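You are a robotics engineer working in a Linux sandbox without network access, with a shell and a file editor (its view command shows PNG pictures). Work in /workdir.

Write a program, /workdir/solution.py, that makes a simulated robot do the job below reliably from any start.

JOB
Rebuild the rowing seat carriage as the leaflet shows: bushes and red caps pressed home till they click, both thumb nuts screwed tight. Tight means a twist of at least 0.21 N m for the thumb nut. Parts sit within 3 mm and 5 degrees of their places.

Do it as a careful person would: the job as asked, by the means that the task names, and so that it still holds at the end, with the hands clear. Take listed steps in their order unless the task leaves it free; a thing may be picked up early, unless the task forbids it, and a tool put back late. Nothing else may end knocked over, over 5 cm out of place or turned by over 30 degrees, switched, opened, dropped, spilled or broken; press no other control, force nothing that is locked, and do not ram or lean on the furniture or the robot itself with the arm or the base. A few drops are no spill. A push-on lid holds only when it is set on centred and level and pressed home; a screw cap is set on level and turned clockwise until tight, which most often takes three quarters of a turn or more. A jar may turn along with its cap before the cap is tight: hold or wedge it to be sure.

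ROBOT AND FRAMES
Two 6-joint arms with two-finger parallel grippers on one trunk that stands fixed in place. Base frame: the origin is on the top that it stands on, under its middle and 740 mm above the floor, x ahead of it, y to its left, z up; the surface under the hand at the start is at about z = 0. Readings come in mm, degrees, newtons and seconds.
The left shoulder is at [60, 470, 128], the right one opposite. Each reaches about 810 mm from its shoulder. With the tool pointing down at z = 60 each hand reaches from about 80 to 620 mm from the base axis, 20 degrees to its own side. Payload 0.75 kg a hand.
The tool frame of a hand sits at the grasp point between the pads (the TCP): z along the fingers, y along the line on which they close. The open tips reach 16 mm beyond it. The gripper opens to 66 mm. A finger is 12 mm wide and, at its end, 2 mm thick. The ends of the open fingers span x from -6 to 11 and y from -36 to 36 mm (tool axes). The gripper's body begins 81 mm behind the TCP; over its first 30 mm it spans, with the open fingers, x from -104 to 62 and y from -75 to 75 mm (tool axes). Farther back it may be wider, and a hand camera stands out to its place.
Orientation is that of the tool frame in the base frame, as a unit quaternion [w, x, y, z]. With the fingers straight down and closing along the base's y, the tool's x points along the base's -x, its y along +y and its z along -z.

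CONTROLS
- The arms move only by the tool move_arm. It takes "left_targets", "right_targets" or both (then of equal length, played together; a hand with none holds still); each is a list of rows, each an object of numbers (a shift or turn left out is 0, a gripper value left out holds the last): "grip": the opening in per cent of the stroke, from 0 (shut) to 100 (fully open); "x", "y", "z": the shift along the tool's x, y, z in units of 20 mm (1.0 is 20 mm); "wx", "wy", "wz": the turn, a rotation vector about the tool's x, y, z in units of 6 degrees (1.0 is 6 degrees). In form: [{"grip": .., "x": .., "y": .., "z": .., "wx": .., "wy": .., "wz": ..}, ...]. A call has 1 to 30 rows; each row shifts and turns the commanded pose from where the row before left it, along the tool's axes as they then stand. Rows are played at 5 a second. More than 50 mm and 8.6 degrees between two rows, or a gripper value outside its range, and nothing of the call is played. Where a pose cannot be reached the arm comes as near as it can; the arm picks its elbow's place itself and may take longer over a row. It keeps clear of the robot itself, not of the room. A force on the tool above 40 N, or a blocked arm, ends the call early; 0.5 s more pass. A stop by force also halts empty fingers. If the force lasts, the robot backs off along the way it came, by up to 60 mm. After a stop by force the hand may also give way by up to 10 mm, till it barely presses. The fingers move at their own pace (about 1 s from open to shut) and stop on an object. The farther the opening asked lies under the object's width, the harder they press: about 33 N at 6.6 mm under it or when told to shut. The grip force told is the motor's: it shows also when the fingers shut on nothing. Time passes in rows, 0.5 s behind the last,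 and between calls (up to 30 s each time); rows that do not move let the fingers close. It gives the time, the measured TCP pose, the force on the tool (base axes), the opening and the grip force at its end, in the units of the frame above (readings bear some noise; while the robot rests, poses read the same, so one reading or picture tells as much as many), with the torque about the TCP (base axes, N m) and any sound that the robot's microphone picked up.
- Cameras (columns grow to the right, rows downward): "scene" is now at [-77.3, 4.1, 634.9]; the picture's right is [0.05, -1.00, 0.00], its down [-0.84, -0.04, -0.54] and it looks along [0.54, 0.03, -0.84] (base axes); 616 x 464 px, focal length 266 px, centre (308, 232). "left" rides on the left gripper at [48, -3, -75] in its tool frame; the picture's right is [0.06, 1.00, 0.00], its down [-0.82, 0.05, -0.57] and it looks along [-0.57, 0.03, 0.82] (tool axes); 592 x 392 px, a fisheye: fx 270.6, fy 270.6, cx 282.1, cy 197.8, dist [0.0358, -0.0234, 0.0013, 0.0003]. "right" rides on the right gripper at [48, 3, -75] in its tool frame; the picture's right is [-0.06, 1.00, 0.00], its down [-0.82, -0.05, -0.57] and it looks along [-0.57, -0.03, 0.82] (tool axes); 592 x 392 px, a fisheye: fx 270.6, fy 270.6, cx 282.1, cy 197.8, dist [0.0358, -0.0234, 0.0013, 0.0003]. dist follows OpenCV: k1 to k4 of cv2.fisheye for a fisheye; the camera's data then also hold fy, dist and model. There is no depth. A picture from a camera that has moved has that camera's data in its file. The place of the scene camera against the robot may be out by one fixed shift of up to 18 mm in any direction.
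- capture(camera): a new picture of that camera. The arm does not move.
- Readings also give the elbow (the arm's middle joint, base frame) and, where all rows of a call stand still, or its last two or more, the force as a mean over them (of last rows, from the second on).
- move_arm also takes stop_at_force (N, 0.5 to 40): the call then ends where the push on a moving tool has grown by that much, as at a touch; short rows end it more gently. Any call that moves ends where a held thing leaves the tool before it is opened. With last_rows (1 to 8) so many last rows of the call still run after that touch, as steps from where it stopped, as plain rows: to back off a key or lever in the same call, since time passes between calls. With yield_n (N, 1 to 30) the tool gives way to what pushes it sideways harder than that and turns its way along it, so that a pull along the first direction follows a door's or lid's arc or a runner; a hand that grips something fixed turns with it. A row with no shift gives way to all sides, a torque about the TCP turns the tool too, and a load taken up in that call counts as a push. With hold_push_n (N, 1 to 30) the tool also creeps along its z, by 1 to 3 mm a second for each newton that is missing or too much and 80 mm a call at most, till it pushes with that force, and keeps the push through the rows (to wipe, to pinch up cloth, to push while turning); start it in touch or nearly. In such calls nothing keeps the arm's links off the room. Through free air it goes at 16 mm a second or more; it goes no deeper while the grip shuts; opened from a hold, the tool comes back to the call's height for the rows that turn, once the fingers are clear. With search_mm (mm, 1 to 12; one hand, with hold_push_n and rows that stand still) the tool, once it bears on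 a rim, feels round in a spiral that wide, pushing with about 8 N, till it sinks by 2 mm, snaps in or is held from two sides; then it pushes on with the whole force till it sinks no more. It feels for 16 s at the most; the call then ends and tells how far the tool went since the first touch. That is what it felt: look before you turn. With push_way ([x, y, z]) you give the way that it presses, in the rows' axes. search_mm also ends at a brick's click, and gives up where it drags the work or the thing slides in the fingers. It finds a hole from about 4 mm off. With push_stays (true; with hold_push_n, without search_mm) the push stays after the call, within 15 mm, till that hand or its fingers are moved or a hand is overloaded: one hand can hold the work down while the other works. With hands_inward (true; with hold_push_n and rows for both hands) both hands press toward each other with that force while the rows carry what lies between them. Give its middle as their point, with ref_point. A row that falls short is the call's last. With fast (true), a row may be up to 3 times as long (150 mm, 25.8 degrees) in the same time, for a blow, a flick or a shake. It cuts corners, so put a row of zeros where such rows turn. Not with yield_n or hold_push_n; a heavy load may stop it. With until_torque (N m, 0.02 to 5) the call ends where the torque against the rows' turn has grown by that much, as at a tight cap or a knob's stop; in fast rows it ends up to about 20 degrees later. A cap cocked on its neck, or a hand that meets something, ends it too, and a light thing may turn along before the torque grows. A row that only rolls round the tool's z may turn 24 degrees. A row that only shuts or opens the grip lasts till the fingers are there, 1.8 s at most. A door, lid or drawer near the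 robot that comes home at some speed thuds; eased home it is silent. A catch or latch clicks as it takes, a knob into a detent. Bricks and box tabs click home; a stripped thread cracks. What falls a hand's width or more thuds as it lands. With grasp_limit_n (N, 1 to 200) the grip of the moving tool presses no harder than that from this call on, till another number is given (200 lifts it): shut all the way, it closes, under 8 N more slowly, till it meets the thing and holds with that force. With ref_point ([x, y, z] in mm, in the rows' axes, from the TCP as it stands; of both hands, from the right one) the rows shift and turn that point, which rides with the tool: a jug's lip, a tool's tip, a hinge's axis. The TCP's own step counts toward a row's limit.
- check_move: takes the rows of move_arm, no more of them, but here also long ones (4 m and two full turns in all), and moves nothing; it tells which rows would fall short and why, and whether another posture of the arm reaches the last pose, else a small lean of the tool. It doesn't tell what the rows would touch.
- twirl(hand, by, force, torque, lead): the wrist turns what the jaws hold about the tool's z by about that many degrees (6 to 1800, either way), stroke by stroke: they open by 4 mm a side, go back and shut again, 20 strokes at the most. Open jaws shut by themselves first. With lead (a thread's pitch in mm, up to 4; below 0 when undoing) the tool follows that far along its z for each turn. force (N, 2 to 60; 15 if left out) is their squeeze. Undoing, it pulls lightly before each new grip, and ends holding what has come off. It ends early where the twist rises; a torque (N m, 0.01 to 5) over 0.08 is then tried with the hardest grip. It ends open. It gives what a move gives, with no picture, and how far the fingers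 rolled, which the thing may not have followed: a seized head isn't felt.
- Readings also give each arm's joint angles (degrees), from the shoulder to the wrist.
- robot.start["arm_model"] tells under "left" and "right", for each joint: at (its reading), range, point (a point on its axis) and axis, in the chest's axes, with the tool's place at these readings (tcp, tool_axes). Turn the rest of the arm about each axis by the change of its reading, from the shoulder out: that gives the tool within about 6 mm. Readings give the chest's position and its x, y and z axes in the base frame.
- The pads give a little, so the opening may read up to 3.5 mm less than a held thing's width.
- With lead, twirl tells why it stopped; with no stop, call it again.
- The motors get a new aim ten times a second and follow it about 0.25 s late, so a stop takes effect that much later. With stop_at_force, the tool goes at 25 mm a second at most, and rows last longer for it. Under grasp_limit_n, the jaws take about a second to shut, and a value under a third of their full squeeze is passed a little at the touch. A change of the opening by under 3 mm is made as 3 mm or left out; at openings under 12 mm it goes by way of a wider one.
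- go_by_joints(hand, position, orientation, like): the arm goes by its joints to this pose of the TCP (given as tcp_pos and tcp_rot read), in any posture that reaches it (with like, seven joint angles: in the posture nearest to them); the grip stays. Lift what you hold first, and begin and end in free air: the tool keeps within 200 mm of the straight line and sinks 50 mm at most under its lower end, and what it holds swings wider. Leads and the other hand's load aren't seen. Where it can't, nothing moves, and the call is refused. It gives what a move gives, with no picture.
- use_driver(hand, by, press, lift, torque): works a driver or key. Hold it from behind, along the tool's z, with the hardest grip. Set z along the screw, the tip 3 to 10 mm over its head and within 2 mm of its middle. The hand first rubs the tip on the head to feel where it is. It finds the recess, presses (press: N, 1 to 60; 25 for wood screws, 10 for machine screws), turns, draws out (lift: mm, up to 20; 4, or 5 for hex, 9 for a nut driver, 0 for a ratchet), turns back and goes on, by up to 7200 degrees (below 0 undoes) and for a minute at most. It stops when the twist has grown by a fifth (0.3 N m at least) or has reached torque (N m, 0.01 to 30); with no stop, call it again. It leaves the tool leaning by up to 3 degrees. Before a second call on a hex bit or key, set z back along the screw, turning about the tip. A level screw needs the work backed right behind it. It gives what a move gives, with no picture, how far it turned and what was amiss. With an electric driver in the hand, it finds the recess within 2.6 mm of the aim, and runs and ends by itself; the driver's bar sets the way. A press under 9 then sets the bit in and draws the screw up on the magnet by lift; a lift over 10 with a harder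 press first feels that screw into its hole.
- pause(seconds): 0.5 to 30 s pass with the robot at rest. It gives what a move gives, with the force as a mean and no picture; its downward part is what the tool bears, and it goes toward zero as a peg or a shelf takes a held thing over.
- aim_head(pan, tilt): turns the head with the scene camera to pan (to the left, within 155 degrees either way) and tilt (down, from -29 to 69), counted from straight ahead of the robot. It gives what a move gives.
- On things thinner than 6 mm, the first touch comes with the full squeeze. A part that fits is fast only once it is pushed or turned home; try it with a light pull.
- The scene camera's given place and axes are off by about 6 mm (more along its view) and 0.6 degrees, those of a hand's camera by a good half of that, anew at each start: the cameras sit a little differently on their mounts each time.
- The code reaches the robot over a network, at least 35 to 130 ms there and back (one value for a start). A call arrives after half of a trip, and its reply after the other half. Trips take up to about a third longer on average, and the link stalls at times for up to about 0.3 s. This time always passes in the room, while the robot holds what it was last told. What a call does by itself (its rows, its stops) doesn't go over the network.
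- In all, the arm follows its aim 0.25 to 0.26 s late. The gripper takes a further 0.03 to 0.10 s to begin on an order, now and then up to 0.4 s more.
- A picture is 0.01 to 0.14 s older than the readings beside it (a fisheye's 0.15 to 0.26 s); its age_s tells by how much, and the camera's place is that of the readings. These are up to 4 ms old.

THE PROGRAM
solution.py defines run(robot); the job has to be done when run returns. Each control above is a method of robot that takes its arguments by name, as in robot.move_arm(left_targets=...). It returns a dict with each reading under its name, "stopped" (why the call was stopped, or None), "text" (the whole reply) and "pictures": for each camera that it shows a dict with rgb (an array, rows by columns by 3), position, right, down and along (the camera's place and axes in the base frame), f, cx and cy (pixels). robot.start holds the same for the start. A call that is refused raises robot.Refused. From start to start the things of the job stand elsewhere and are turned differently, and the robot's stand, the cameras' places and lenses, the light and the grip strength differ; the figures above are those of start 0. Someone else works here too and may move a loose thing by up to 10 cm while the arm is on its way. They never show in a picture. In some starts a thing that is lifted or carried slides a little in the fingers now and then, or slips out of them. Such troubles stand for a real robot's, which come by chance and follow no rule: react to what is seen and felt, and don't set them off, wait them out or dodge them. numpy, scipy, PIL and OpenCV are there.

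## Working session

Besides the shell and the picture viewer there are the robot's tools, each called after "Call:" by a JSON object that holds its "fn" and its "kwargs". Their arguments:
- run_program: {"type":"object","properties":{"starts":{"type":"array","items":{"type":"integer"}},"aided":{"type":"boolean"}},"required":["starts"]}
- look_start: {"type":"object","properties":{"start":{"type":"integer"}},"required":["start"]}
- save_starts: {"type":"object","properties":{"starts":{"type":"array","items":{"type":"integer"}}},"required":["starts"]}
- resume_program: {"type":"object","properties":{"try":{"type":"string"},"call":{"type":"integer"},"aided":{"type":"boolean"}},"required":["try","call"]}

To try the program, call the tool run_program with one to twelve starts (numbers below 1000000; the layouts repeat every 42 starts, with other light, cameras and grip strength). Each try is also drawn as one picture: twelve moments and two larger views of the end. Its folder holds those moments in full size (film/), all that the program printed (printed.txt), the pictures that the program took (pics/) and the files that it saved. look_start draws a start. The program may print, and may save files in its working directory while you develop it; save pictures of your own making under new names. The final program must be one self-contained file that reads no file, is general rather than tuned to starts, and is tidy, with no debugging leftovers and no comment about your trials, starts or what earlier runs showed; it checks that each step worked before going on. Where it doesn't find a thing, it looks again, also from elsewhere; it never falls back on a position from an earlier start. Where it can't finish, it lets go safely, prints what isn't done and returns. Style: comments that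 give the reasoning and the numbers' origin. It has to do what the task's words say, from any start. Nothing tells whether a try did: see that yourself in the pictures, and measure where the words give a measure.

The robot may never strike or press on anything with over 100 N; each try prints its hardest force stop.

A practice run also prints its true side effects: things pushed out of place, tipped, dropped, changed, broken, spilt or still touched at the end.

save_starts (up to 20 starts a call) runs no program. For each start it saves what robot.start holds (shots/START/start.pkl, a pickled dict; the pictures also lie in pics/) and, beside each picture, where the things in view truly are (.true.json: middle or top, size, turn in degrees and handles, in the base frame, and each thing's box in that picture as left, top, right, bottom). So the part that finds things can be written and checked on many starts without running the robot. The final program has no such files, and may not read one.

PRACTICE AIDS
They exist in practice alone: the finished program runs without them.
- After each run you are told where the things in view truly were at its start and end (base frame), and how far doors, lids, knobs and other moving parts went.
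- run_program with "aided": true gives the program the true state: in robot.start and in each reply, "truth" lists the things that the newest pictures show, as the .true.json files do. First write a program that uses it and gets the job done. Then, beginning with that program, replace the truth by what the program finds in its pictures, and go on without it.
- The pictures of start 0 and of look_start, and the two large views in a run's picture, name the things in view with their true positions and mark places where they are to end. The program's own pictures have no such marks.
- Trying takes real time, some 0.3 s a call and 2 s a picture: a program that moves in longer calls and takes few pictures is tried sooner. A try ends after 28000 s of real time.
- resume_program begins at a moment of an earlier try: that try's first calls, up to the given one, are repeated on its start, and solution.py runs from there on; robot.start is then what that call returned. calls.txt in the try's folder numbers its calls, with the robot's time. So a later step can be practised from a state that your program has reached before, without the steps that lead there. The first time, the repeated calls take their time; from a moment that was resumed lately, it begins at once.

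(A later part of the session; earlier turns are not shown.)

```bash
cd /workdir && cat src/45_parts.py src/50_room.py
```

```text
# ------------------------------------------------------------------ the round parts

class Kind(Post):
    """A kind of round part. Its axes: origin in the middle of its underside, z up its bore.

    profile lists (radius, height) from within the bore, over the underside, up the outside and in over the top.
    holds tells how high the fingertips take it when it stands upright and, unless both ends are alike,
    upside down. side is how far its axis is off upright when it lies, flutes the depth of a knob's eight hollows,
    and hub the height up to which it is bare steel instead of having its tint.
    mark tells its ends apart: two radii, and the log ratio of their lightness on its top and on its underside.
    """

    burden = 1.0    # the factor by which its weight adds to an arm's sag

    def __init__(self, name, tint, holds, profile, side=90.0, flutes=0.0, hub=0.0, mark=None):
        self.name, self.tint, self.holds, self.side = name, tint, holds, side
        self.flutes, self.hub, self.mark = flutes, hub, mark
        self.profile = np.array(profile, float)
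        super().__init__(*self.profile.max(0))
        self.outside = self.profile[self.profile[:, 1].argmin() + 1:self.profile[:, 1].argmax() + 1]
        self.reversible = len(holds) == 1
        self.widths = 2 * (self.outside[:, 0].min() + 0.8), 2 * self.radius
        self.opening = 2 * self.radius + 12     # of the fingers that are to take it
        self.mesh = self.fluted(self.profile[:, :1], spokes(48))[..., None] * spokes(48) + self.profile[:, None, 1:] * Z
        self.round_way = np.roll(self.mesh, -1, 1) - self.mesh
        self.rims = self.mesh + self.round_way / 2
        self.facets = np.cross(self.round_way[1:] + self.round_way[:-1], np.diff(self.rims, axis=0))
        self.normals = unit(self.facets)

    def fluted(self, radius, points):
        """A radius of the profile, less the knob's hollow in the direction of these points."""
        wave = np.sin(4 * np.arctan2(points[..., 1], points[..., 0]))
        return radius - self.flutes * wave ** 2 * (radius > 10)

    def attitudes(self, spacing):
        """The axes with which it can rest on the table: upright, upside down, and lying at headings this far apart."""
        # A knob can also stay level on two of its ribs.
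        lying = [turn(Z * yaw) @ turn(Y * side) for side in [90] * (self.flutes > 0) + [self.side]
                 for yaw in range(0, 180 if self.reversible else 360, spacing)]
        return [np.eye(3)] + [turn(Y * 180)] * (not self.reversible) + lying

    def rise(self, axis):
        """How high its middle is above the surface on which it rests with this axis."""
        return (self.profile[:, 0] * length(axis[:2]) - (self.profile[:, 1] - self.height / 2) * axis[2]).max()

    def contains(self, points):
        """Whether points lie well within the part's material."""
        radius = self.fluted(np.interp(points[..., 2], self.outside[:, 1], self.outside[:, 0], 0, 0), points)
        off_axis, off_middle = length(points[..., :2]), abs(points[..., 2] - self.height / 2)
        return (off_axis < radius - 0.2) & (off_axis > self.profile[-1, 0] + 0.3) & (off_middle < self.height / 2 - 0.9)

    def hides(self, points, eye):
        """Whether the part is between these points and the eye."""
        toward = points[..., None, :] + np.geomspace(1, 60, 24)[:, None] * unit(eye - points)[..., None, :]
        return self.contains(toward).any(-1)

    def edges(self, place):
        """The outline and the dark mouth of the bore, for a camera in which the part has this pose."""
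        eye = invert(place)[:3, 3]
        facing = ((eye - self.rims[:-1]) * self.normals).sum(-1) > 0
        folds = facing[:-1] != facing[1:]
        folds[0] = facing[1]
        if self.profile[-1, 0] > 0:
            folds[-1] = facing[-2]
        found = [Edges(self.rims[1:-1][folds], unit(self.round_way[1:-1][folds]),
                       (self.normals[:-1] + self.normals[1:])[folds])]
        for i, j in np.argwhere((facing != np.roll(facing, 1, 1)) & (np.diff(self.profile[:, 1]) > 3)[:, None]):
            found.append(straight(self.mesh[i, j], self.mesh[i + 1, j],
                                  self.normals[i, j] + self.normals[i, j - 1], 2.5, 1))
        edges = joined(found)
        return only(edges, ~self.hides(edges.points, eye))


def bored(low_bore, outside, high_bore=0.0):
    """A profile from its outside and its bores; their mouths have a chamfer of 0.8 mm."""
    top = outside[-1][1]
    mouth = [(high_bore + 0.8, top), (high_bore, top - 0.8), (high_bore, top - 2)] if high_bore else [(0, top)]
    return [(low_bore, 2), (low_bore, 0.8), (low_bore + 0.8, 0), *outside, *mouth]


def tube(outer, bore, height):
    return bored(bore, [(outer - 0.8, 0), (outer, 0.8), (outer, height - 0.8), (outer - 0.8, height)], bore)


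RING = Kind("spacer ring", "black", [1.5], tube(11, 6.5, 8))
SEAT_ROLLER = Kind("seat roller", "white", [28, 28],
                   bored(6.5, [(24, 0), (24.6, 0.8), (22.8, 6), (22.8, 44), (24.6, 49), (24, 49.7)], 9.9),
                   mark=(8.3, 14, -0.5, 0.1))
BUSH = Kind("bronze bush", "bronze", [9, 8.5],
            bored(6.5, [(8.2, 0), (9, 0.8), (9, 12), (13.3, 12.01), (14, 12.7), (14, 15.3), (13.3, 16)], 6.5), side=67)
GUIDE_ROLLER = Kind("guide roller", "blue", [7], tube(15.7, 4.5, 22))
SLEEVE = Kind("spacer sleeve", "black", [22], tube(8, 4.5, 40))
NUT = Kind("thumb nut", "black", [13, 1.5],
           bored(4.4, [(8.2, 0), (9, 0.8), (9, 8.8), (15.55, 12.8), (15.55, 23.9), (14.4, 25)]),
           side=66, flutes=1.43, hub=8.8)
CAP = Kind("push cap", "red", [4, 4], bored(4, [(8.87, 0), (8.87, 13.5), (6.4, 16)]), mark=(2, 5.8, 0, -0.7))
KINDS = [RING, SEAT_ROLLER, BUSH, GUIDE_ROLLER, SLEEVE, NUT, CAP]


def likeness(view, tint):
    """From 0 to 1, how much each pixel has a part's colour."""
    red, yellow, light = cv2.split(view.tones)
    warm = red + yellow
    if tint == "grey":
        return greyness(view) * ramp(light, -1.3, -0.9)
    if tint == "blue":
        return ramp(-warm, 0.55, 0.95)
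    if tint == "red":
        return ramp(red, 0.2, 0.45) * ramp(red - yellow, 0.2, 0.45)
    if tint == "bronze":
        return ramp(yellow + 0.3 * np.clip(-light, 0, 1), 0.2, 0.45) * ramp(yellow - red, -0.15, 0)
    if tint == "white":
        return ramp(0.2 * light - warm, 0.1, 0.25) * ramp(light, -0.55, -0.2) * ramp(-warm, 1.0, 0.8)
    return ramp(-light - 0.6 * np.clip(warm, -0.5, 0.5), 0.35, 0.75) * ramp(abs(warm + 0.15), 0.75, 0.55)


def match(view, like, kind, middles, axis=Z):
    """How well a part would fit the picture at each of these places: its colour within, and not without."""
    sight = middles - view.pose[:3, 3]
    # The margin is a pixel, or the change in size that 8 mm of error in range would make. A part that
    # lies needs more, as its heading is only tried in steps.
    slack = 1 + 4 * kind.radius / length(sight) + 0.03 * kind.height * length(axis[:2])
    margin = np.maximum(1.1 * length(sight) / view.focal[0], slack)[:, None, None]
    across = unit(np.cross(sight, axis + 1e-3 * X))
    ways = (spokes(14)[:, :1] * across[:, None] + spokes(14)[:, 1:2] * np.cross(across, unit(sight))[:, None])
    along = ways @ axis
    radial = ways - along[..., None] * axis
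    profile = kind.outside[kind.outside[:, 1] >= kind.hub] - [0, kind.height / 2]
    extreme = profile[(length(radial)[..., None] * profile[:, 0] + along[..., None] * profile[:, 1]).argmax(-1)]
    rim = extreme[..., :1] * unit(radial) + extreme[..., 1:] * axis
    rim, ways = (np.hstack([a, (a + np.roll(a, 1, 1)) / 2]) for a in (rim, ways))
    inner, outer, around = (view.project(middles[:, None] + rim + k * margin * ways) for k in (-1, 1, 3))
    seen = sample(view.usable, inner) * sample(view.usable, outer)
    contrast = ((sample(like, inner) - sample(like, outer)) * seen).sum(1) / np.maximum(seen.sum(1), 20)
    # Parts rest on the table or the frame; their drawings in the leaflet and the things in the rack do not.
    return contrast * np.maximum(ramp(sample(view.table, around).mean(1), 0, 0.4), middles[:, 2] > DECK)


def spot(view, kind, ground, attitudes, least=0.35):
    """Parts of this kind that rest on the ground points with one of these sets of axes, as (score, pose)."""
    like = likeness(view, kind.tint)
    rough = cv2.dilate(like * view.usable, np.ones((5, 5)))
    rises = [kind.rise(axes[:, 2]) * Z for axes in attitudes]
    probes = view.project(ground[:, None] + 0.8 * kind.height * Z + 0.7 * kind.radius * spokes(4))
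    likely = sample(rough, probes).mean(1) > 0.5
    if len(attitudes) > 1:
        likely |= sample(rough, view.project(ground + rises[-1])) > 0.5
    # The leaflet, the floor and the robot are large patches of white or black; no part lies in the midst of one.
    wide = view.project(ground[:, None] + rises[0] + (kind.radius + kind.height / 2 + 8) * spokes(8))
    ground = ground[likely & (sample(like, wide).mean(1) < 0.6)]
    if not len(ground):
        return []
    scores = np.hstack([[match(view, like, kind, chunk + rise, axes[:, 2]) for axes, rise in zip(attitudes, rises)]
                        for chunk in np.array_split(ground, len(ground) // 2000 + 1)])
    fine = np.stack(np.meshgrid(*[np.arange(-3, 3.1, 0.75)] * 2, [0]), -1).reshape(-1, 3)
    found = []
    while scores.max() > 0.5 * least and len(found) < 8:
        near = length(ground - ground[scores.max(0).argmax()]) < 1.2 * kind.radius + 8
        options = []
        for row in {0, min(1, len(rises) - 1), *np.argsort(-scores[:, near].max(1))[:4]}:
            axes, middles = attitudes[row], ground[near][scores[row, near].argmax()] + rises[row] + fine
            refined = match(view, like, kind, middles, axes[:, 2])
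            # Of so many ways to lie, one often does a little better by chance than the right way to stand.
            merit = refined.max() + np.interp(axes[2, 2], [-1, 0, 0.5, 1], [0.05, 0, 0, 0.06])
            options.append((merit, refined.max(), pose(middles[refined.argmax()] - axes[:, 2] * kind.height / 2, axes)))
        found.append(max(options, key=lambda option: option[0])[1:])
        scores[:, near] = -1
    return [(score, place) for score, place in found if score > least]


def miscoloured(view, eye, kind, place):
    """The share of a part's visible surface that has its tint where its steel hub should be, or lacks it elsewhere."""
    viewpoint = carry(invert(place), eye[:3, 3])
    points = np.linspace(kind.rims[:-1], kind.rims[1:], 7)[1::2]
    pixels = view.pixels(carry(invert(eye) @ place, points))
    areas = np.maximum((unit(viewpoint - points) * kind.facets).sum(-1), 0) * ~kind.hides(points, viewpoint)
    areas *= sample(view.usable, pixels)
    wrong = abs(sample(likeness(view, kind.tint), pixels) - (points[..., 2] > kind.hub))
    return (areas * wrong).sum() / (areas.sum() + 1)


def wrong_end(view, eye, kind, place):
    """Whether the end that a camera at the pose eye sees is not the one that the part's pose says it is.

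    A seat roller shows its dark counterbore on top, and a cap its hole underneath.
    """
    sight = unit(carry(invert(place), eye[:3, 3]) - Z * kind.height / 2)[2]
    if kind.mark is None or abs(sight) < 0.6:
        return False
    *radii, top, underside = kind.mark
    rings = (carry(invert(eye) @ place, radius * spokes(16) + (sight > 0) * kind.height * Z) for radius in radii)
    inner, outer = (np.median(sample(view.tones[..., 2], view.pixels(ring))) for ring in rings)
    return (abs(inner - outer - top) < abs(inner - outer - underside)) != (sight > 0)


def fit_part(view, eye, part, spread, pivot=None, reaches=(7, 5, 3, 2)):
    """Refine a part's pose for a camera at the pose eye. Gives the pose and the share of its edges that fit.

    The pose is uncertain by this spread of steps, which turn about the pivot or else the part's middle.
    """
    kind, centre = part.kind, pose(part.middle if pivot is None else pivot)
    held = invert(centre) @ part.place
    mean, cov = np.zeros(6), np.diag(np.square(spread, dtype=float))
    # A knob's flutes repeat every 45 degrees, so it is tried at three turns.
    turns = [np.r_[0, 0, 0, yaw * part.axis] for yaw in ((0, -15, 15) if kind.flutes else (0,))]

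    def place_of(step):
        return invert(eye) @ nudge(centre, step) @ held

    def best_from(start):
        return max((fit_edges(view, kind.edges, place_of, mean, cov, (*reaches[2:], 1.5), state=start + step)
                    for step in turns), key=merit)

    def merit(fit):
        return fit.share - 0.01 * np.square(fit.state / (np.array(spread) + 0.1)).sum()

    fit = best_from(mean)
    if fit.share < 0.8:
        edges = kind.edges(place_of(mean))
        start = search_edges(view, only(edges, edges.points[:, 2] >= kind.hub), place_of, mean, cov,
                             likeness(view, kind.tint), reaches)
        fit = max(fit, best_from(start), key=merit)
    keep("part", view, eye=eye, kind=kind.name, place=part.place, spread=spread, pivot=pivot, result=eye @ place_of(fit.state), share=fit.share)  #DEV
    return eye @ place_of(fit.state), fit.share * min(fit.count / 20, 1)


# ------------------------------------------------------------------ what stands where

class Part:
    """A part, its pose, and how well it last matched a picture."""

    def __init__(self, kind, place, score=1.0, close=False):
        self.kind, self.place, self.score = kind, place, score
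        self.close = close          # whether a hand's camera has just seen it
        self.sure = score > 0.68    # whether it has ever matched as only real parts do
        self.ends_known = False     # whether it is certain which end is its top

    @property
    def middle(self):
        return carry(self.place, Z * self.kind.height / 2)

    @property
    def axis(self):
        return self.place[:3, 2]

    @property
    def lies(self):
        return abs(self.axis[2]) < 0.8

    @property
    def shape(self):
        return ROUGH_PLATE if self.kind is PLATE and not self.close else self.kind

    def way_to(self, other):
        return length(self.middle[:2] - other.middle[:2])

    def continues(self, old):
        """Take over what is known from an earlier sight of this part."""
        self.sure |= old.sure
        if old.ends_known and abs(self.axis @ old.axis) > 0.85:
            self.place, self.ends_known = self.place if self.axis @ old.axis > 0 else self.end_for_end(), True

    def end_for_end(self):
        """The pose of a round part that rests in the same place with its ends swapped."""
        return self.turned(180 * (Z if self.lies else self.place[:3, 0]))

    def turned(self, vector):
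        """The part's pose after a turn about its middle."""
        axes = turn(vector) @ self.place[:3, :3]
        return pose(self.middle - axes[:, 2] * self.kind.height / 2, axes)

    def resting(self, axes, eye):
        """The pose in which a round part would rest with these axes, and be seen from the eye where it is seen now."""
        kind = self.kind
        seen = self.middle + self.axis * kind.hub / 2
        up = kind.rise(axes[:, 2]) - kind.rise(self.axis) + (axes[2, 2] - self.axis[2]) * kind.hub / 2
        return pose(seen + (seen - eye) * up / (seen - eye)[2] - axes[:, 2] * (kind.height + kind.hub) / 2, axes)


class Room:
    """The loose parts, the work so far, and a map of how high anything else on the table may be."""

    LEVEL = 5.0
    CEILING = 300.0
    # The robot's own body, with the 8 mm by which it keeps clear of itself: the scene camera's mast,
    # which leans back over the table, and the feet of the arms.
    BODY = [(pose(), Post(51, 45)), (pose(), Post(38, 95)), (pose([8, 0, 0], turn(Y * -8)), Post(27, 620)),
            *((pose([60, y, 0]), foot) for y in (470, -470) for foot in (Post(110, 78), Post(52, 160)))]

    def __init__(self, belief):
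        self.belief = belief
        self.fitted = []        # Parts, in the frame's axes
        self.upset = set()      # the kinds of which a part may have fallen over
        self.unseen = np.ones(GROUND.shape[:2], bool)       # the cells where no view has shown the table
        self.clutter = np.zeros(GROUND.shape[:2], bool)     # the large patches of them: leaflets and racks
        self.clear()

    def clear(self):
        self.loose = []         # Parts, in the base's axes
        self.heights = np.full(GROUND.shape[:2], self.CEILING)
        self.field = None

    @property
    def lid(self):
        """The side plate once it is fitted, else None."""
        return next((part for part in self.fitted if part.kind is PLATE), None)

    def on_frame(self, skip=None):
        """Pose and shape of the pins and the parts that show on them, but for one pin with its stack."""
        lid = self.lid
        floor = lid.place[2, 3] if lid else DECK
        things = [(pose([pin.x, pin.y, floor]), Post(pin.radius, pin.top - floor)) for pin in AXLES + THIN_PINS]
        things += [(part.place, part.kind) for part in self.fitted if part is not lid and part.place[2, 3] >= floor]
        return [(self.belief.frame() @ place, shape) for place, shape in things
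                if not isinstance(skip, Pin) or length(place[:2, 3] - skip[:2]) > 1]

    def things(self, skip=None):
        """Pose and shape of all that has a model, but for one loose part or pin. Doubtful parts are left to the map."""
        frame, lid = self.belief.frame(), self.lid
        things = [*self.BODY, (frame, Box([*-TRAY_HALF, 0], [*TRAY_HALF, DECK])), *self.on_frame(skip)]
        if lid:
            things += [(frame, Box([*-PLATE.half, 0], [*PLATE.half, lid.place[2, 3]])), (frame @ lid.place, PLATE)]
        return things + [(part.place, part.shape) for part in self.loose if part is not skip and part.sure]

    @staticmethod
    def silhouettes(view, things):
        """For each of these things, pixels whose hull it fills. What reaches right up to the lens is left out."""
        hulls = [carry(place, shape.hull) for place, shape in things]
        return [view.project((points[:, None] + points) / 2).reshape(-1, 2) for points in hulls
                if (carry(invert(view.pose), points)[:, 2] > 30).all()]

    def carve(self, view, reach=np.inf, doubt=3):
        """Lower the map wherever this view sees the table through the air above a cell.

        doubt is how far, in pixels, the view's aim may be off.
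        """
        table = (cv2.GaussianBlur(view.table, (0, 0), 0.8) > 0.4).astype(np.uint8)
        if self.field is None:
            self.find_edges_of_table(view, table)
        # What has a model of its own is not mapped.
        for pixels in self.silhouettes(view, self.things()):
            hull = cv2.convexHull(pixels.astype(np.int32))
            cv2.fillConvexPoly(table, hull, 1)
            cv2.polylines(table, [hull], True, 1, 2 * doubt + 4)
        table = cv2.morphologyEx(table, cv2.MORPH_CLOSE, np.ones((3, 3)))
        table = cv2.erode(table * view.usable, disc(doubt))
        cells = np.nonzero((self.heights > 0) & (length(GROUND - view.pose[:3, 3]) < reach))
        points, heights = GROUND[cells], self.heights[cells]
        for level in np.arange(0, min(self.CEILING, view.pose[2, 3] - 20), self.LEVEL):
            open_cells = np.flatnonzero(heights > level)
            if len(open_cells):
                heights[open_cells[sample(table, view.project(points[open_cells] + Z * level)) > 0.5]] = level
        self.heights[cells] = heights
        if self.field is None:
            self.lean_leaflet()
        self.find_clutter()
        layers = [np.full(self.heights.shape, 99, np.float32)]
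        for level in np.arange(0, self.CEILING + 1, self.LEVEL):
            free = (self.heights <= level).astype(np.uint8)
            outside, inside = (np.minimum(cv2.distanceTransform(mask, cv2.DIST_L2, 3), 25) for mask in (free, 1 - free))
            aside = CELL * (outside - inside)
            layers.append(np.minimum(np.clip(aside, -20, 99), np.maximum(layers[-1], -self.LEVEL) + self.LEVEL))
        self.field = np.array(layers[1:])

    def find_edges_of_table(self, view, table):
        """The table stands square to the robot, against a wall, and runs on to the left. The floor is no obstacle."""
        wood = (sample(table, view.project(GROUND)) > 0).astype(np.uint8)
        wood = cv2.morphologyEx(wood, cv2.MORPH_OPEN, np.ones((7, 7)))
        x, y = (np.ma.array(GROUND[..., axis], mask=wood == 0) for axis in (0, 1))
        # The arms and the leaflets hide up to two thirds of an edge.
        near, self.wall, right = (np.percentile(ends.compressed(), share)
                                  for ends, share in ((x.min(0), 20), (x.max(0), 85), (y.min(1), 20)))
        self.top = (x.data > near + 20) & (x.data < self.wall - 20) & (y.data > right + 20)
        self.heights[~self.top] = 0
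        # Only the leaflets along the wall are tall. The other job's largest plate stands 120 mm high.
        self.heights[self.top & (x.data < self.wall - 200)] = 150

    def lean_leaflet(self):
        """The leaflet behind the frame leans back by 30 degrees, which no view from the front can show."""
        offset = GROUND - self.belief.frame()[:3, 3]
        tall = (self.heights > 100) & (offset[..., 0] > TRAY_HALF[0]) & (abs(offset[..., 1]) < 300)
        self.heights[tall] = np.minimum(self.heights, 5 + 2 * CELL * np.cumsum(tall, 0))[tall]

    def find_clutter(self):
        """The largest part with its shadow hides some 8000 square mm of table; the other job's rack, twice that."""
        self.unseen &= (self.heights > 0) | ~self.top
        solid = cv2.morphologyEx((self.unseen & self.top).astype(np.uint8), cv2.MORPH_OPEN, disc(3))
        _, labels, sizes, _ = cv2.connectedComponentsWithStats(solid)
        self.clutter = (sizes[labels, cv2.CC_STAT_AREA] * CELL ** 2 > 10000) & (solid > 0)

    def clearance(self, points, skip=None):
        """Distance of each point from everything but the table, up to 40 mm."""
        levels = np.clip(points[..., 2] // self.LEVEL, 0, len(self.field) - 1).astype(int)
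        above = np.maximum(points[..., 2] - self.CEILING, 0)
        least = np.minimum(self.field[(levels, *cells_of(points))] + above, 40)
        # What lies to the left of the map is unknown, and is treated like the wall.
        least = np.minimum(least, ([self.wall, GROUND[0, -1, 1]] - points[..., :2]).min(-1))
        low, high = points.reshape(-1, 3).min(0) - 40, points.reshape(-1, 3).max(0) + 40
        for place, shape in self.things(skip):
            hull = carry(place, shape.hull)
            if (hull.max(0) > low).all() and (hull.min(0) < high).all():
                least = np.minimum(least, shape.distance(carry(invert(place), points)))
        return least

    def on_table(self, points):
        """Whether points lie well within the table's edge, and not in the clutter."""
        return (self.top & IN_REACH & ~self.clutter)[cells_of(points)]

    def spare(self, kind):
        return (1 if kind is PLATE else 2) - sum(part.kind is kind for part in self.fitted)

    def find_parts(self, view, reach):
        """The loose round parts that this view shows within reach of the camera."""
        eye = view.pose[:3, 3]
        ground = GROUND[(length(GROUND - eye) < reach) & IN_REACH]
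        offset = abs(carry(invert(self.belief.frame()), ground)[:, :2])
        on_tray = (offset < TRAY_HALF - 2).all(1)
        ground[on_tray, 2] = DECK
        if self.lid:
            ground[(offset < PLATE.half).all(1), 2] = self.lid.place[2, 3] + PLATE.thickness
        view = view.without(self.silhouettes(view, self.on_frame()))
        found = []
        for kind in filter(self.spare, KINDS):
            attitudes, where = (kind.attitudes(15), ground) if kind in self.upset else ([np.eye(3)], ground[~on_tray])
            for score, place in spot(view, kind, where, attitudes):
                # A match in the clutter is most likely a drawing or belongs to the other job; a white one
                # on the frame is most likely its glare.
                glare = kind is SEAT_ROLLER and Part(kind, place).middle[2] > DECK
                score *= 0.55 if glare or self.clutter[cells_of(place[:3, 3])] else 1
                found.append(Part(kind, place, score, length(place[:3, 3] - eye) < 230))
        # Of two matches in one place, or on one spot of the picture, the better one holds.
        seen, rest = [], view.without([])
        for part in sorted(found, key=lambda part: -part.score):
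            apart = all(part.way_to(other) > part.kind.radius + other.kind.radius for other in seen)
            if apart and sample(rest.usable - view.usable, view.project([part.middle]))[0] > -0.5:
                seen.append(part)
                rest.cover(view.project(carry(part.place, part.kind.hull)), 1)
        return seen

    def notice(self, view, reach=np.inf):
        """Bring the list of loose parts up to date. A part leaves it only for a better match, or for the bare table."""
        seen = self.find_parts(view, reach)
        plates = [part for part in self.loose if part.kind is PLATE]
        known = []
        for old in (part for part in self.loose if part.kind is not PLATE):
            old.close = False
            # A part that lies may have rolled on a little.
            rivals = [part for part in seen if old.way_to(part) < (30 + 30 * old.lies if part.kind is old.kind else 18)]
            again = min((part for part in rivals if part.kind is old.kind), key=old.way_to, default=None)
            rings = np.vstack([radius * spokes(8) for radius in (0.7 * old.kind.radius, old.kind.radius + 6)])
            gone = sample(view.table, view.project(old.middle + rings)).mean() >= 0.9
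            if again:
                again.continues(old)
            elif not gone and all(part.score < old.score for part in rivals):
                known.append(old)
                seen = [part for part in seen if part not in rivals]
        self.loose = plates + seen + known
```

```bash
cd /workdir && sed -n 1,330p src/70_job.py
```

```text
# ------------------------------------------------------------------ fetching parts

class Bench:
    """Both hands and what they know of the table: finds a part and gets it into the right hand."""

    def __init__(self, robot):
        self.robot, self.belief = robot, Belief()
        self.room = Room(self.belief)
        self.left, self.right = self.hands = [Hand(robot, hand, self.room) for hand in ("left", "right")]
        self.failed = []        # the tool poses from which going for the wanted part has come to nothing
        self.searches = 0       # how often the whole table has been searched for it
        self.sides = 120, 0, 60, -60    # the turns of the hand from which the side plate is looked at
        # The last two come from a picture in which a fit degenerates; another look is the cure for them, too.
        self.mishaps = Trouble, robot.Refused, ValueError, cv2.error

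    def scene_pose(self, stated, state):
        return nudge(stated, state[self.belief.at["scene"]])

    def scene(self):
        return View(self.robot.capture(camera="scene")["pictures"]["scene"])

    def survey(self):
        """Find the frame and the parts, and learn the errors of both arms."""
        belief = self.belief
        for hand in self.hands:
            hand.find_fingers(self.robot.start["pictures"][hand.hand])
            hand.jump(hand.home)
        for pan, tilt in ((0, 60), (-15, 52), (15, 66)):
            self.robot.aim_head(pan=pan, tilt=tilt)
            view = self.scene()
            rough = spot_frame(view)
            if rough is not None:
                break
        else:
            raise Trouble("the frame is not in sight")
        belief.mean[belief.at["frame"]] = rough

        def place_of(state):
            return invert(self.scene_pose(view.pose, state)) @ belief.frame(state)

        start = search_edges(view, DECK_EDGES, place_of, belief.mean, belief.cov, greyness(view), (4, 3, 2))
        fit = fit_edges(view, lambda _: DECK_EDGES, place_of, belief.mean, belief.cov, (3, 2, 1.5), to_wood, start)
        say("scene frame", fit.share, fit.state[:9])  #DEV
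        belief.mean, belief.cov = fit.state, fit.cov
        self.study(view)
        for hand in self.hands:
            hand.get_bearings()
            hand.rest()
        self.study(view)

    def study(self, scene):
        """List the parts and map the table anew from a picture of the scene camera."""
        room, view = self.room, scene.without([])
        view.pose = self.scene_pose(scene.pose, self.belief.mean)
        room.clear()
        if not room.lid and not self.holder(PLATE):
            off_tray = (abs(carry(invert(self.belief.frame()), GROUND)[..., :2]) > TRAY_HALF).any(-1)
            place = spot_plate(view, off_tray & (length(GROUND - self.right.chain.shoulder) < 720))
            room.loose += [] if place is None else [Part(PLATE, place)]
        room.notice(view)
        room.carve(view)
        say("loose", *[f"{p.kind.name} {p.middle[:2].round()} {off_upright(p.axis):.0f} {p.score:.2f};" for p in room.loose if p.score > .5])  #DEV

    def overview(self):
        for hand in self.hands:
            hand.rest()
        self.study(self.scene())

    def holder(self, kind):
        return next((hand for hand in self.hands if hand.load is not None and hand.load.kind is kind), None)

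    def use(self, hand):
        """Only one arm is over the table at a time."""
        (self.left if hand is self.right else self.right).rest()
        return hand

    def take_note(self, view):
        self.room.notice(view, 320)
        self.room.carve(view, 450)
        say("   sees", *[f"{p.kind.name} {p.middle} {off_upright(p.axis):.0f} {p.score:.2f};" for p in self.room.loose if p.close or p.kind in self.room.upset])  #DEV

    def look_round(self, point, aside=0.0):
        """Look down on a place with the nearer hand, or with the right one wherever that reaches."""
        hand = self.right if length(point[:2] - self.right.chain.shoulder[:2]) < 600 else self.left
        view = self.use(hand).look_down(point * [1, 1, 0], 175, aside)
        # What seemed to be clutter from afar may turn out to be open table with the part on it.
        self.room.carve(view, 450)
        self.take_note(view)

    def search(self, kind):
        """Ever wider looks for a part that is missing; yields after each."""
        self.overview()
        yield True
        self.room.upset.add(kind)
        self.overview()
        yield True
        middle = self.belief.frame()[:3, 3]
        spots = [spot for spot in GROUND[15::35, 20::35].reshape(-1, 3) if self.room.on_table(spot)]
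        spots.sort(key=lambda spot: length(spot - middle))
        for point, aside in [(middle, 70), (middle, -70), *zip(spots, repeat(0))]:
            self.look_round(point, aside)
            yield True
        self.failed, self.searches = [], self.searches + 1

    def failures(self, part):
        return [tool for tool in self.failed if length(part.middle - tool[:3, 3]) < 12 + part.kind.radius]

    def candidate(self, kind):
        """The part of this kind that is easiest to take, the hand for it, and the grasp's yaw and tilt; or None."""
        best = 90, None
        for hand, part in product((self.right, self.left), (part for part in self.room.loose if part.kind is kind)):
            cell, failed = cells_of(part.middle), self.failures(part)
            if (part.sure or self.room.top[cell]) and not (part.close and self.room.clutter[cell]):
                # The left hand has to pass the part on, a poor match may be no part at all,
                # and one that has fallen on the frame is in the way.
                doubt = 18 * len(failed) if part.sure else 40 * len(failed) + 90 * ramp(part.score, 0.7, 0.25)
                in_the_way = part.middle[2] > DECK and part.sure
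                extra = 3 * (hand is self.left) + doubt - 8 * part.close - 25 * in_the_way
                cost, *grasp = hand.best_grasp(part, best[0] - extra, failed)
                if grasp[0] is not None:
                    best = cost + extra, (part, hand, *grasp)
        if best[1]: say("candidate", kind.name, best[0], best[1][1].hand, best[1][0].middle, best[1][0].axis, best[1][0].score, *best[1][2:])  #DEV
        return best[1]

    def measure(self, view, part):
        """Refine the pose of a part that lies loose. Gives the share of its edges that fit."""
        kind, upset = part.kind, part.kind in self.room.upset
        view = view.without(self.room.silhouettes(view, self.room.on_frame()))

        def fitted(place):
            start = Part(kind, place)
            spread = [4, 4, 2, 6, 6, 12] if start.lies else [4, 4, 2, 0.3, 0.3, 10 if kind.flutes else 0]
            place, share = fit_part(view, view.pose, start, spread)
            # An outline may fit in a wrong attitude, but the colours do not. Highlights miscolour up to a tenth.
            if upset and kind.hub:
                share -= 2 * max(miscoloured(view, view.pose, kind, place) - 0.1, 0)
            return share * (0.5 if upset and wrong_end(view, view.pose, kind, place) else 1), place

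        # A part that may have fallen is tried the other way round, and then in every attitude.
        others = [[part.end_for_end()] * (not (kind.reversible or part.ends_known)),
                  [part.resting(axes, view.pose[:3, 3]) for axes in kind.attitudes(30)]]
        share, place = fitted(part.place)
        for starts, enough, better in zip(others * upset, (1, 0.72), (0.04, 0.12)):
            if starts and share < enough:
                other = max(map(fitted, starts), key=lambda fit: fit[0])
                say("   other", share, other[0], other[1][:3, 2])  #DEV
                share, place = other if other[0] > share + better else (share, place)
        say("   near", share, step_to(place, part.place))  #DEV
        if share > 0.45:
            part.place, part.ends_known = place, share > 0.62
        return share

    def go_for(self, part, hand, yaw, tilt):
        """One step toward a round part: a look from near, or a look from nearer still and the grasp.

        False if the step has shown nothing that is worth going on with.
        """
        kind = part.kind
        self.use(hand)
        if not part.close:
            self.take_note(hand.look_from(hand.above(part, hand.grasp(part, yaw, min(tilt, 24)), 85 - kind.height)))
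            return any(other.close and other.kind is kind and length(other.middle - part.middle) < 30 + 30 * part.lies
                       for other in self.room.loose)
        share = self.measure(hand.look_from(hand.above(part, hand.grasp(part, yaw, tilt), 22), kind.opening), part)
        # A part that may lie any way is matched more easily by chance. In poor light the edges may
        # never be clear; the part's colour has then placed it well enough.
        if share < (0.6 if part.lies else 0.45) and not (len(self.failures(part)) > 1 and part.score > 0.75):
            part.close = False
            return False
        _, *grasp = hand.best_grasp(part)
        if grasp[0] is None:
            return False
        tool, axis = hand.grasp(part, *grasp), part.axis
        # The arm's errors change with its posture, so a grasp from elsewhere needs a look of its own.
        if length(step_to(tool, hand.tool())[3:]) > 50:
            self.measure(hand.look_from(hand.above(part, tool, 22), kind.opening), part)
            if part.axis @ axis < 0.9:
                return False
            tool = hand.grasp(part, grasp[0] + part.lies * wrap(heading(part.axis) - heading(axis)), grasp[1])
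        hand.take(part, tool)
        self.room.loose.remove(part)
        hand.withdraw(25)
        return True

    def pick(self, kind):
        """Take a round part of this kind with either hand."""
        search = self.search(kind)
        for _ in range(80):
            choice, worthwhile = self.candidate(kind), False
            if choice is None:
                if next(search, False):
                    continue
                break
            part, _, *grasp = choice
            try:
                worthwhile = self.go_for(*choice)
            finally:
                if not worthwhile:
                    self.failed.append(pose(part.middle, leaning(*grasp)))
                    if len(self.failures(part)) > 1:
                        self.room.upset.add(kind)
            if self.holder(kind):
                return
        raise Trouble(f"no {kind.name} is found within reach")

    def measure_plate(self, part, tool):
        """Refine the plate's pose from above its flange and, in doubt, from farther back, where both ends show."""
        fits = []
        for back in (0, 45):
            view = self.right.look_from(shifted(tool, back * tool[:3, 0]), PLATE.opening)
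            # Seen edge-on, the flange shows a false edge beside each true one, so the fit starts from several places.
            fits += [fit_part(view, view.pose, Part(PLATE, shifted(part.place, shift)), [3, 3, 3, 2, 2, 1])
                     for shift in (0 * Z, *3 * np.eye(3), *-3 * np.eye(3))]
            place, share = max(fits, key=lambda fit: fit[1])
            say("   near", share, step_to(place, part.place), [round(float(f[1]), 2) for f in fits[-7:]])  #DEV
            if share > 0.75:
                break
        if share < 0.6:
            raise Trouble("the side plate is no longer where it was")
        part.place = place

    def pick_plate(self):
        """Find out which side the plate's flange is on and how it leans, and take it by the flange."""
        hand = self.use(self.right)
        # A view that has misled would mislead again, so each try begins from another side.
        self.sides = np.roll(self.sides, -1)
        for aside in self.sides:
            part = next((part for part in self.room.loose if part.kind is PLATE), None)
            if part is not None:
                view = hand.look_down(part.middle, 190, aside)
                part.place, share = max((fit_part(view, view.pose, Part(PLATE, part.place @ pose(axes=turn(Z * yaw))),
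                                                  [8, 8, 8, 6, 6, 4], reaches=(12, 8, 5, 3, 2)) for yaw in (0, 180)),
                                        key=lambda fit: fit[1])
                say("   plate", share, part.middle, part.axis * 57.3, heading(part.place[:3, 0]))  #DEV
                if share > 0.72:
                    break
            self.overview()
        else:
            raise Trouble("the side plate is not found")
        part.close = True
        self.take_note(view)
        _, *grasp = hand.best_grasp(part)
        say("candidate plate", _, *grasp)  #DEV
        if grasp[0] is None:
            raise Trouble("the side plate is out of reach")
        self.measure_plate(part, hand.above(part, hand.grasp(part, *grasp), 25))
        hand.take(part, hand.grasp(part, *grasp))
        self.room.loose.remove(part)
        # A corner that lies against one of the robot's feet would catch on it, so the plate is drawn away as it rises.
        away = sum((part.middle - place[:3, 3]) * [1, 1, 0]
                   * (shape.distance(carry(invert(place) @ part.place, PLATE.hull)).min() < 15)
                   for place, shape in Room.BODY)
        hand.withdraw(50, Z + 0.6 * unit(away))
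        say("   lifted", away, hand.width, hand.reading["right_force"])  #DEV
        # Flat between the pads, the flange reads 0.2 to 0.5 mm thinner than it is.
        if hand.width > PLATE.thickness + 0.2:
            raise Trouble("the side plate has twisted in the fingers")

    def hand_over(self, hand):
        """Put the held part down where the right hand can best take it."""
        spots = GROUND[::5, ::5].reshape(-1, 3)
        spots = spots[(length(spots - self.right.chain.shoulder) < 570) & (length(spots - hand.chain.shoulder) < 700)]
        spots = spots[self.room.on_table(spots)]
        # A gripper that is tilted far needs more room.
        askew = abs(hand.skew(hand.load.kind, hand.load.axis)) > 20
        room = self.room.clearance(spots[:, None] + (60 if askew else 15) * spokes(8) + 5 * Z).min(1)
        way = length(spots - hand.tool()[:3, 3]) + length(spots - self.belief.frame()[:3, 3])
        points, best, wanted = gripper_points(round(hand.width + 11)), (80, None), 1.2
        for index in np.argsort(way + 20 * (40 - room))[:60]:
            tools = {yaw: hand.setting_down(spots[index], yaw) for yaw in range(0, 360, 30)}
            cramped = (40 - room[index]) / 8
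            for cost, yaw in sorted((hand.awkwardness(tool, points) + cramped, yaw) for yaw, tool in tools.items()):
                part = hand.as_left(tools[yaw])
                more, *grasp = self.right.best_grasp(part, best[0] - cost)
                if grasp[0] is not None:
                    best, wanted = (cost + more, (spots[index], yaw)), 7 if part.lies else 1.2
                if not part.lies:
                    break
            if best[0] < wanted:
                break
        if best[1] is None:
            raise Trouble("no free place to put a part down")
        say("hand over", *best)  #DEV
        hand.put_down(*best[1])

    def fetch(self, kind):
        """Get a part of this kind into the right hand, held from straight above."""
        for _ in range(8):
            if not self.holder(kind):
                self.pick_plate() if kind is PLATE else self.pick(kind)
            hand = self.use(self.holder(kind))
            hand.look()
            if kind is PLATE or (hand is self.right and off_upright(-hand.load.axis) < 8):
                return
            self.hand_over(hand)
        raise Trouble(f"could not get a good hold of a {kind.name}")


# ------------------------------------------------------------------ the job

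# seat is the height of a part's underside when it is home; until it is pressed or screwed it stands higher by 'proud'.
Step = namedtuple("Step", "kind pin seat proud")
STEPS = [Step(kind, pin, seat, proud) for kind, pins, seat, proud in (
    (RING, AXLES, DECK, 0), (SEAT_ROLLER, AXLES, 36, 0), (BUSH, AXLES, 74, 10),
    (GUIDE_ROLLER, THIN_PINS, DECK, 0), (SLEEVE, THIN_PINS, 50, 0), (PLATE, [ALL_PINS], 90.5, 0),
    (NUT, AXLES, 94.5, 6.5), (CAP, THIN_PINS, 94.5, 6)) for pin in pins]


class Job(Bench):
    """The leaflet's steps, each done with the right hand, which alone reaches all four pins."""

    PUSHES = 29.0, 35.0, 50.0   # caps click at 10 to 26 N, bushes at up to 32; the robot's limit cuts the last short
    TWIST = 0.38        # 0.21 N m are asked for; the wrist's friction adds 0.06 to the reading, and its noise 0.04
    THREAD = 1700.0     # the degrees from the start of a nut's thread to its seat

    def on_pin(self, step, height, yaw=0.0):
        return self.belief.frame() @ pose([step.pin.x, step.pin.y, height], turn(Z * yaw))

    def holding_at(self, step, height, yaw):
        """The tool pose in which the held part is on its pin at this height."""
        return self.on_pin(step, height, yaw) @ invert(self.right.load.place)

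    def tips_at(self, step, height, yaw):
        """The tool pose in which the fingertips straddle a pin at this height."""
        return self.on_pin(step, height, yaw) @ pose([PAD_X, 0, TIP], leaning(0))

    def best_yaw(self, step, tool_at, opening, tried=()):
        """The turn about a pin at which the gripper has room and its camera sees the frame.
```

```bash
cd /workdir && sed -n 330,660p src/70_job.py
```

```text
        """The turn about a pin at which the gripper has room and its camera sees the frame.

        tool_at(yaw) is the lowest pose; tried lists the headings from which it has not worked.
        """
        hand, points = self.right, gripper_points(round(opening))
        inward = heading(self.belief.frame()[:3, 3] - self.on_pin(step, 0)[:3, 3])

        def cost(yaw):
            tool = tool_at(yaw)
            facing = heading(-tool[:3, 0])
            again = sum(abs(wrap(facing - other)) < 40 for other in tried)
            # A nut needs enough roll ahead of it to take its thread before it is first let go.
            wound = max(hand.chain.angles(tool)[5] + 30, 0) / 50 if step.kind is NUT and hand.load else 0
            return (hand.awkwardness(tool, points, step.pin, (0, 25, step.pin.top - step.seat + 20))
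                    + abs(wrap(facing - inward)) / 150 + 2 * again + wound)

        return min(range(0, 360, 15), key=cost)

    def aim(self, step):
        """Bring the held part to just above its pin. Gives its turn about the pin."""
        hand, top = self.right, step.pin.top
        if step.kind is PLATE:
            # The plate hides what is under it, so the look is taken with it held off to one side.
            yaw, aside = 0, -80 * self.belief.frame()[:3, 0]
        else:
            yaw = self.best_yaw(step, lambda yaw: self.holding_at(step, step.seat, yaw), hand.width + 11, self.tried)
            aside = 0
        hand.travel(hand.nearest(shifted(self.holding_at(step, top + 22, yaw), aside)))
        self.tried.append(heading(-hand.tool()[:3, 0]))
        self.belief.loosen("frame", [0.5, 0.5, 0.3])
        if not hand.see_frame(hand.look()):
            raise Trouble("the frame is not seen where it was")
        if step.kind is PLATE:
            hand.settle(self.holding_at(step, top + 18, yaw), 3)
            hand.look()
        hand.settle(hand.raised(self.holding_at(step, top, yaw), 7))
        return yaw

    def lower(self, step, yaw):
        """Lower the held part over its pin as far as it slides."""
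        hand, plate = self.right, step.kind is PLATE
        bores = [[pin.x, pin.y, 0] for pin in AXLES + THIN_PINS] if plate else [[0, 0, 0]]
        end, low = step.seat + step.proud - 2, max(step.pin.smooth, step.seat + step.proud + 3)
        # A stop by force makes the hand rise, and a part that binds on an axle would then lift the frame
        # out of its tray. So such a part is only led past the shoulder, and then sinks under a steady push.
        led_to = max(end, step.pin.smooth + 8) if step.pin in AXLES else end
        for attempt in range(2 if plate else 4):
            if attempt:
                hand.feel_for_pin()
            aim = np.clip(hand.carried.place[2, 3] - 3, end, led_to)
            if hand.reach(self.holding_at(step, aim, yaw), 4, force=10 if plate else 14) < 4 and aim > end + 4:
                hand.sink(5)
            if plate or hand.carried.place[2, 3] > low:
                # What rests on a pin's end or shoulder twists in the pads, which only the camera can tell.
                hand.look()
            if carry(hand.carried.place, bores)[:, 2].max() < low:
                return
        raise Trouble(f"the {step.kind.name} does not go over its pin")

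    def push_on(self, step, yaw):
        """Set the held cap on its pin lightly, as a hard push on its rim would tip it in the fingers, and push it on.

        These pushes stay under the robot's limit, at which it might back off and take the cap along.
        """
        hand = self.right

        def on_rim():
            return not hand.clicked and hand.carried.place[2, 3] > step.pin.top - 2

        hand.slide(self.holding_at(step, step.seat + step.proud - 3, yaw), pace=3)
        hand.check_load()
        say("   cap at", carry(invert(self.belief.frame()), hand.carried.place[:3, 3]) - [step.pin.x, step.pin.y, 0])  #DEV
        for force in (10, 26, 29):
            if on_rim():
                hand.feel_for_pin()
            if not hand.clicked:
                hand.bear_down(shifted(hand.tool(), (step.seat - hand.carried.place[2, 3]) * Z), force)
        if on_rim():
            raise Trouble("the push cap does not go over its pin")

    def start_thread(self, step, yaw):
        """Set the held nut on its axle, lean on it lightly, and turn it about its own axis to take the thread."""
        hand = self.right
        # The soft arm presses with 1.5 N for each mm that its aim lies too deep; a stop by force would undo that push.
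        hand.slide(self.holding_at(step, step.pin.top - 6, yaw), pace=3)
        touch, start, path = hand.carried.place[2, 3], hand.angles, []
        say("   set on", touch, hand.reading["right_force"], hand.reading["stopped"], carry(invert(self.belief.frame()), hand.carried.place[:3, 3]))  #DEV
        # The wrist alone turns it: a large joint that reversed would lift it off.
        for turned in np.linspace(0, min(200, 150 - start[5]), 26):
            angles = hand.spared(hand.solve(self.holding_at(step, touch, yaw - turned)), start, np.array([6, 6]))
            path.append(np.r_[start[:3], angles[3:]])
        hand.follow(path, until_torque=self.TWIST)
        hand.bias[:] = 0
        self.turned += hand.angles[5] - start[5]
        say("   thread", touch, self.turned, hand.reading["stopped"], carry(invert(self.belief.frame()), hand.carried.place[:3, 3]))  #DEV
        # A nut that has taken its thread stands on the axle's middle. Any other would fall when it is let go.
        view, lid = hand.look(), self.room.lid.place
        plate, share = fit_part(view, view.pose, Part(PLATE, self.belief.frame() @ lid), [3, 3, 3, 0.7, 0.7, 0.7])
        x, y, _ = carry(lid @ invert(plate), hand.carried.place[:3, 3])
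        say("   on axle", share, np.array([x - step.pin.x, y - step.pin.y, _]))  #DEV
        aside = np.hypot(x - step.pin.x, y - step.pin.y) > (4.3 if share > 0.55 else 5.5)
        if self.turned < 250 and (aside or hand.carried.place[2, 3] > touch + 2.5):
            # It is turned back in case it has caught after all, but with no push: that would walk it round the axle.
            hand.withdraw(2.5)
            hand.roll(-self.turned - 5, 12)
            self.turned = 0.0
            raise Trouble("the thumb nut has not taken its thread")

    def tighten(self):
        """Turn on in small steps, as the wrist adds up to 0.3 N m a degree. True once the twist reads enough twice."""
        hand, firm = self.right, 0
        for _ in range(32):
            if firm < 2 and hand.angles[5] < 168:
                hand.roll(0 if firm else 0.8)
                firm = firm + 1 if hand.twist > self.TWIST else 0
                say("   tighten", hand.angles[5], hand.twist)  #DEV
        return firm == 2

    def screw(self, step):
        """Screw down the nut that is between the fingers, stroke by stroke. True once it is tight."""
        hand = self.right
        for _ in range(9):
            # Going back by whole flutes, the pads meet the knob as they left it.
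            hand.grip(NUT.opening - 2)
            hand.roll(-45 * ((hand.angles[5] + 168) // 45))
            facing = heading(-hand.tool()[:3, 0])
            hand.settle(pose(self.on_pin(step, step.seat + 14 + TIP)[:3, 3], leaning(facing)), 1)
            hand.grip(0)
            if not hand.holds(NUT):
                break
            # A stop takes 0.3 s, so the stroke that may reach the seat is a slow one.
            before = hand.angles[5]
            free = hand.roll(150 - before, 24 if self.turned < self.THREAD - 450 else 9, until_torque=0.2)
            tight = not free and self.tighten()
            self.turned += hand.angles[5] - before
            say("   stroke", self.turned, free, tight, hand.width, 100 * hand.reading["right_torque"][2], *[l for l in hand.reading["text"].splitlines() if "heard" in l])  #DEV
            if tight:
                # One that stops well before the end of its thread has met something other than its seat.
                return self.turned > self.THREAD - 500
        return False

    def put_on(self, step, yaw):
        """Bring the held part down on its pin, let it go, and note whether it was felt or heard to be home."""
        hand, kind = self.right, step.kind
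        {NUT: self.start_thread, CAP: self.push_on}.get(kind, self.lower)(step, yaw)
        height, hand.load = hand.carried.place[2, 3], None
        self.home = hand.clicked if step.proud else height < step.seat + 5
        self.mount(step)
        if kind is NUT:
            self.home = self.screw(step)
        hand.grip(kind.opening - 1)
        clear = max(step.pin.top, max(height, step.seat) + kind.height) + (48 if kind is PLATE else 22)
        hand.withdraw(clear - carry(hand.tool(), TIP * Z)[2])

    def mount(self, step):
        self.mounted = Part(step.kind, pose([step.pin.x, step.pin.y, step.seat]))
        self.room.fitted.append(self.mounted)

    def unmount(self):
        self.room.fitted.remove(self.mounted)
        self.mounted = None

    def press(self, step, tried):
        """Press a bush or a cap home with the fingertips, from a side not yet tried. True if it clicked."""
        hand, top = self.right, step.seat + step.kind.height
        # On a bush the tips stand on the flange, either side of the axle's end.
        opening = 17 if step.kind is BUSH else 6
        yaw = self.best_yaw(step, lambda yaw: self.tips_at(step, top, yaw), opening, tried)
        hand.travel(hand.nearest(self.tips_at(step, top + step.proud + 22, yaw)), opening)
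        tried.append(heading(-hand.tool()[:3, 0]))
        hand.settle(hand.raised(self.tips_at(step, top + step.proud, yaw), 7))
        hand.clicked = False
        for force in self.PUSHES:
            if not hand.clicked:
                hand.bear_down(self.tips_at(step, top, yaw), force)
        hand.withdraw(top + step.proud + 25 - carry(hand.tool(), TIP * Z)[2])
        return hand.clicked

    def see_on_pin(self, view, step, heights, spread):
        """The best fit, as (share, Part), of a part that stands on its pin at about one of these heights."""
        fits = [(0, None)]
        for height in heights:
            place, share = fit_part(view, view.pose, Part(step.kind, self.on_pin(step, height)), spread)
            say("   check", share, step_to(place, self.on_pin(step, step.seat)))  #DEV
            if length(place[:2, 3] - self.on_pin(step, 0)[:2, 3]) < 5:
                fits.append((share, Part(step.kind, place)))
        return max(fits, key=lambda fit: fit[0])

    def inspect(self, step):
        """The part that is seen on a pin, or None. Looks from a second and third side if need be."""
        hand, kind, tried, views = self.right, step.kind, [], []
        spread = np.array([1.5, 1.5, 4, 2, 2, 1] if kind is PLATE else [1, 1, 4, 0.3, 0.3, 10 if kind.flutes else 0])
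        for look in range(3):
            if look or length(hand.tool()[:2, 3] - self.on_pin(step, 0)[:2, 3]) > 70:
                yaw = self.best_yaw(step, lambda yaw: self.tips_at(step, 125, yaw), STROKE, tried)
                height = 200 if kind is PLATE else step.pin.top + kind.height / 2 + 37
                views.append(hand.look_from(self.tips_at(step, height, yaw)))
            else:
                if hand.width < kind.opening - 3:
                    hand.grip(STROKE)
                views.append(hand.look())
            tried.append(heading(-hand.tool()[:3, 0]))
            share, part = self.see_on_pin(views[-1], step, (step.seat, step.seat + (step.proud or 10)), spread)
            if share > 0.5:
                return part
        # It may have cocked and stuck farther up. So loose a fit has to hold in two views.
        heights = np.arange(step.pin.top - 4, step.seat, -13)
        fits = sorted((self.see_on_pin(view, step, heights, spread + [1.5, 1.5, 3, 9, 9, 0]) for view in views),
                      key=lambda fit: -fit[0])
        (best, part), (second, other) = fits[:2]
        return part if best > 0.6 and second > 0.45 and length(part.middle - other.middle) < 8 else None

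    def secure(self, step):
        """See that the part on a pin is down on its seat and, where it has to be, pressed or screwed fast."""
        kind, pressed = step.kind, []
        if kind is BUSH and not self.home:
            self.home = self.press(step, pressed)
        for again in range(5):
            part = self.inspect(step)
            if part is None and self.home:
                return
            if part is None:
                self.unmount()
                self.room.upset.add(kind)
                self.lost_at = self.on_pin(step, 0)[:3, 3]
                raise Trouble(f"the {kind.name} is not on its pin")
            # The eye judges a height to about 3 mm, so it overrules the hand only where it clearly differs.
            # A loose part that stays somewhat high when lowered again is down, too: the frame then lies uneven.
            high = carry(part.place, kind.hull)[:, 2].max() - step.seat - kind.height
            if (self.home and high < 7) or (not step.proud and high < (9 if again else 4)):
                return
            if kind not in (BUSH, CAP):
                self.regrip(step, part)
            elif high < 3 and len(pressed) > 3:
                # What is low and has stayed silent under the hardest pushes from four sides has clicked unheard.
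                return
            else:
                self.home = self.press(step, pressed)
        raise Trouble(f"the {kind.name} does not go home")

    def regrip(self, step, part):
        """Take a part again that has stuck on its pin or is not yet tight, and go on with it."""
        hand = self.right
        yaw = (hand.best_grasp(part)[1] if step.kind is PLATE else
               self.best_yaw(step, lambda yaw: hand.grasp(part, yaw, 0), step.kind.opening))
        tool, gap = hand.grasp(part, yaw, 0), max(25, step.pin.top + 20 - part.middle[2])
        hand.travel(hand.nearest(hand.above(part, tool, gap)), step.kind.opening)
        hand.take(part, tool)
        self.unmount()
        self.put_on(step, heading((invert(self.belief.frame()) @ part.place)[:3, 0]) * (step.kind is not PLATE))

    def recover(self, step):
        """Get the hands clear after a mishap, and find out where things now are."""
        fell = None
        for hand in self.hands:
            if hand.load is not None and not hand.holds(hand.load.kind):
                fell, hand.load = hand.carried, None
                self.room.upset.add(fell.kind)
                self.lost_at = fell.middle
            hand.get_clear()
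        if fell and self.mounted is None and length(fell.middle[:2] - self.on_pin(step, 0)[:2, 3]) < 80:
            self.use(self.right)
            if self.inspect(step):
                self.mount(step)
        if self.mounted is not None:
            return
        if self.holder(PLATE):
            # A plate that does not hang as it should, or has failed three times, is taken anew.
            if self.right.load.close and len(self.tried) % 3:
                return
            self.right.put_back()
        elif self.right.load is not None and self.tried:
            # If it fails from two sides, the fault is more likely in the hold than in the aim.
            if len(self.tried) % 2 == 0:
                self.hand_over(self.right)
            self.right.get_bearings()
            return
        self.overview()
        if self.lost_at is not None:
            point, self.lost_at = self.lost_at, None
            self.look_round(point)

    def do(self, step):
        self.mounted, self.home, self.tried, self.turned = None, False, [], 0.0
        self.failed, self.searches, self.lost_at, trouble = [], 0, None, None
        for _ in range(10):
            try:
                if trouble:
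                    self.recover(step)
                if self.mounted is None:
                    self.fetch(step.kind)
                    self.turned = 0.0
                    self.put_on(step, self.aim(step))
                self.secure(step)
                return
            except self.mishaps as error:
                trouble = error
                say("TROUBLE", error, "" if isinstance(error, Trouble) else __import__("traceback").format_exc())  #DEV
            if self.searches > 1:
                break
        raise Trouble(trouble)

    def finish(self):
        """Put back what is still held, and take both hands away."""
        for hand in self.hands:
            with suppress(*self.mishaps):
                if hand.load is not None:
                    self.use(hand).put_back()
        for hand in self.hands:
            with suppress(*self.mishaps):
                if self.room.field is not None:
                    hand.rest()


def run(robot):
    robot = logged(robot)  #DEV
    job, done = Job(robot), 0
    try:
        job.survey()
        for step in STEPS:
            say("STEP", done, step.kind.name); checkpoint(job, done)  #DEV
            job.do(step)
            done += 1
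            if step.kind is PLATE:
                # What lay under the plate is now in sight.
                job.overview()
    except job.mishaps as trouble:
        print(f"Stopped: {trouble}. Not done: {', '.join(step.kind.name for step in STEPS[done:])}.")
    job.finish()
```

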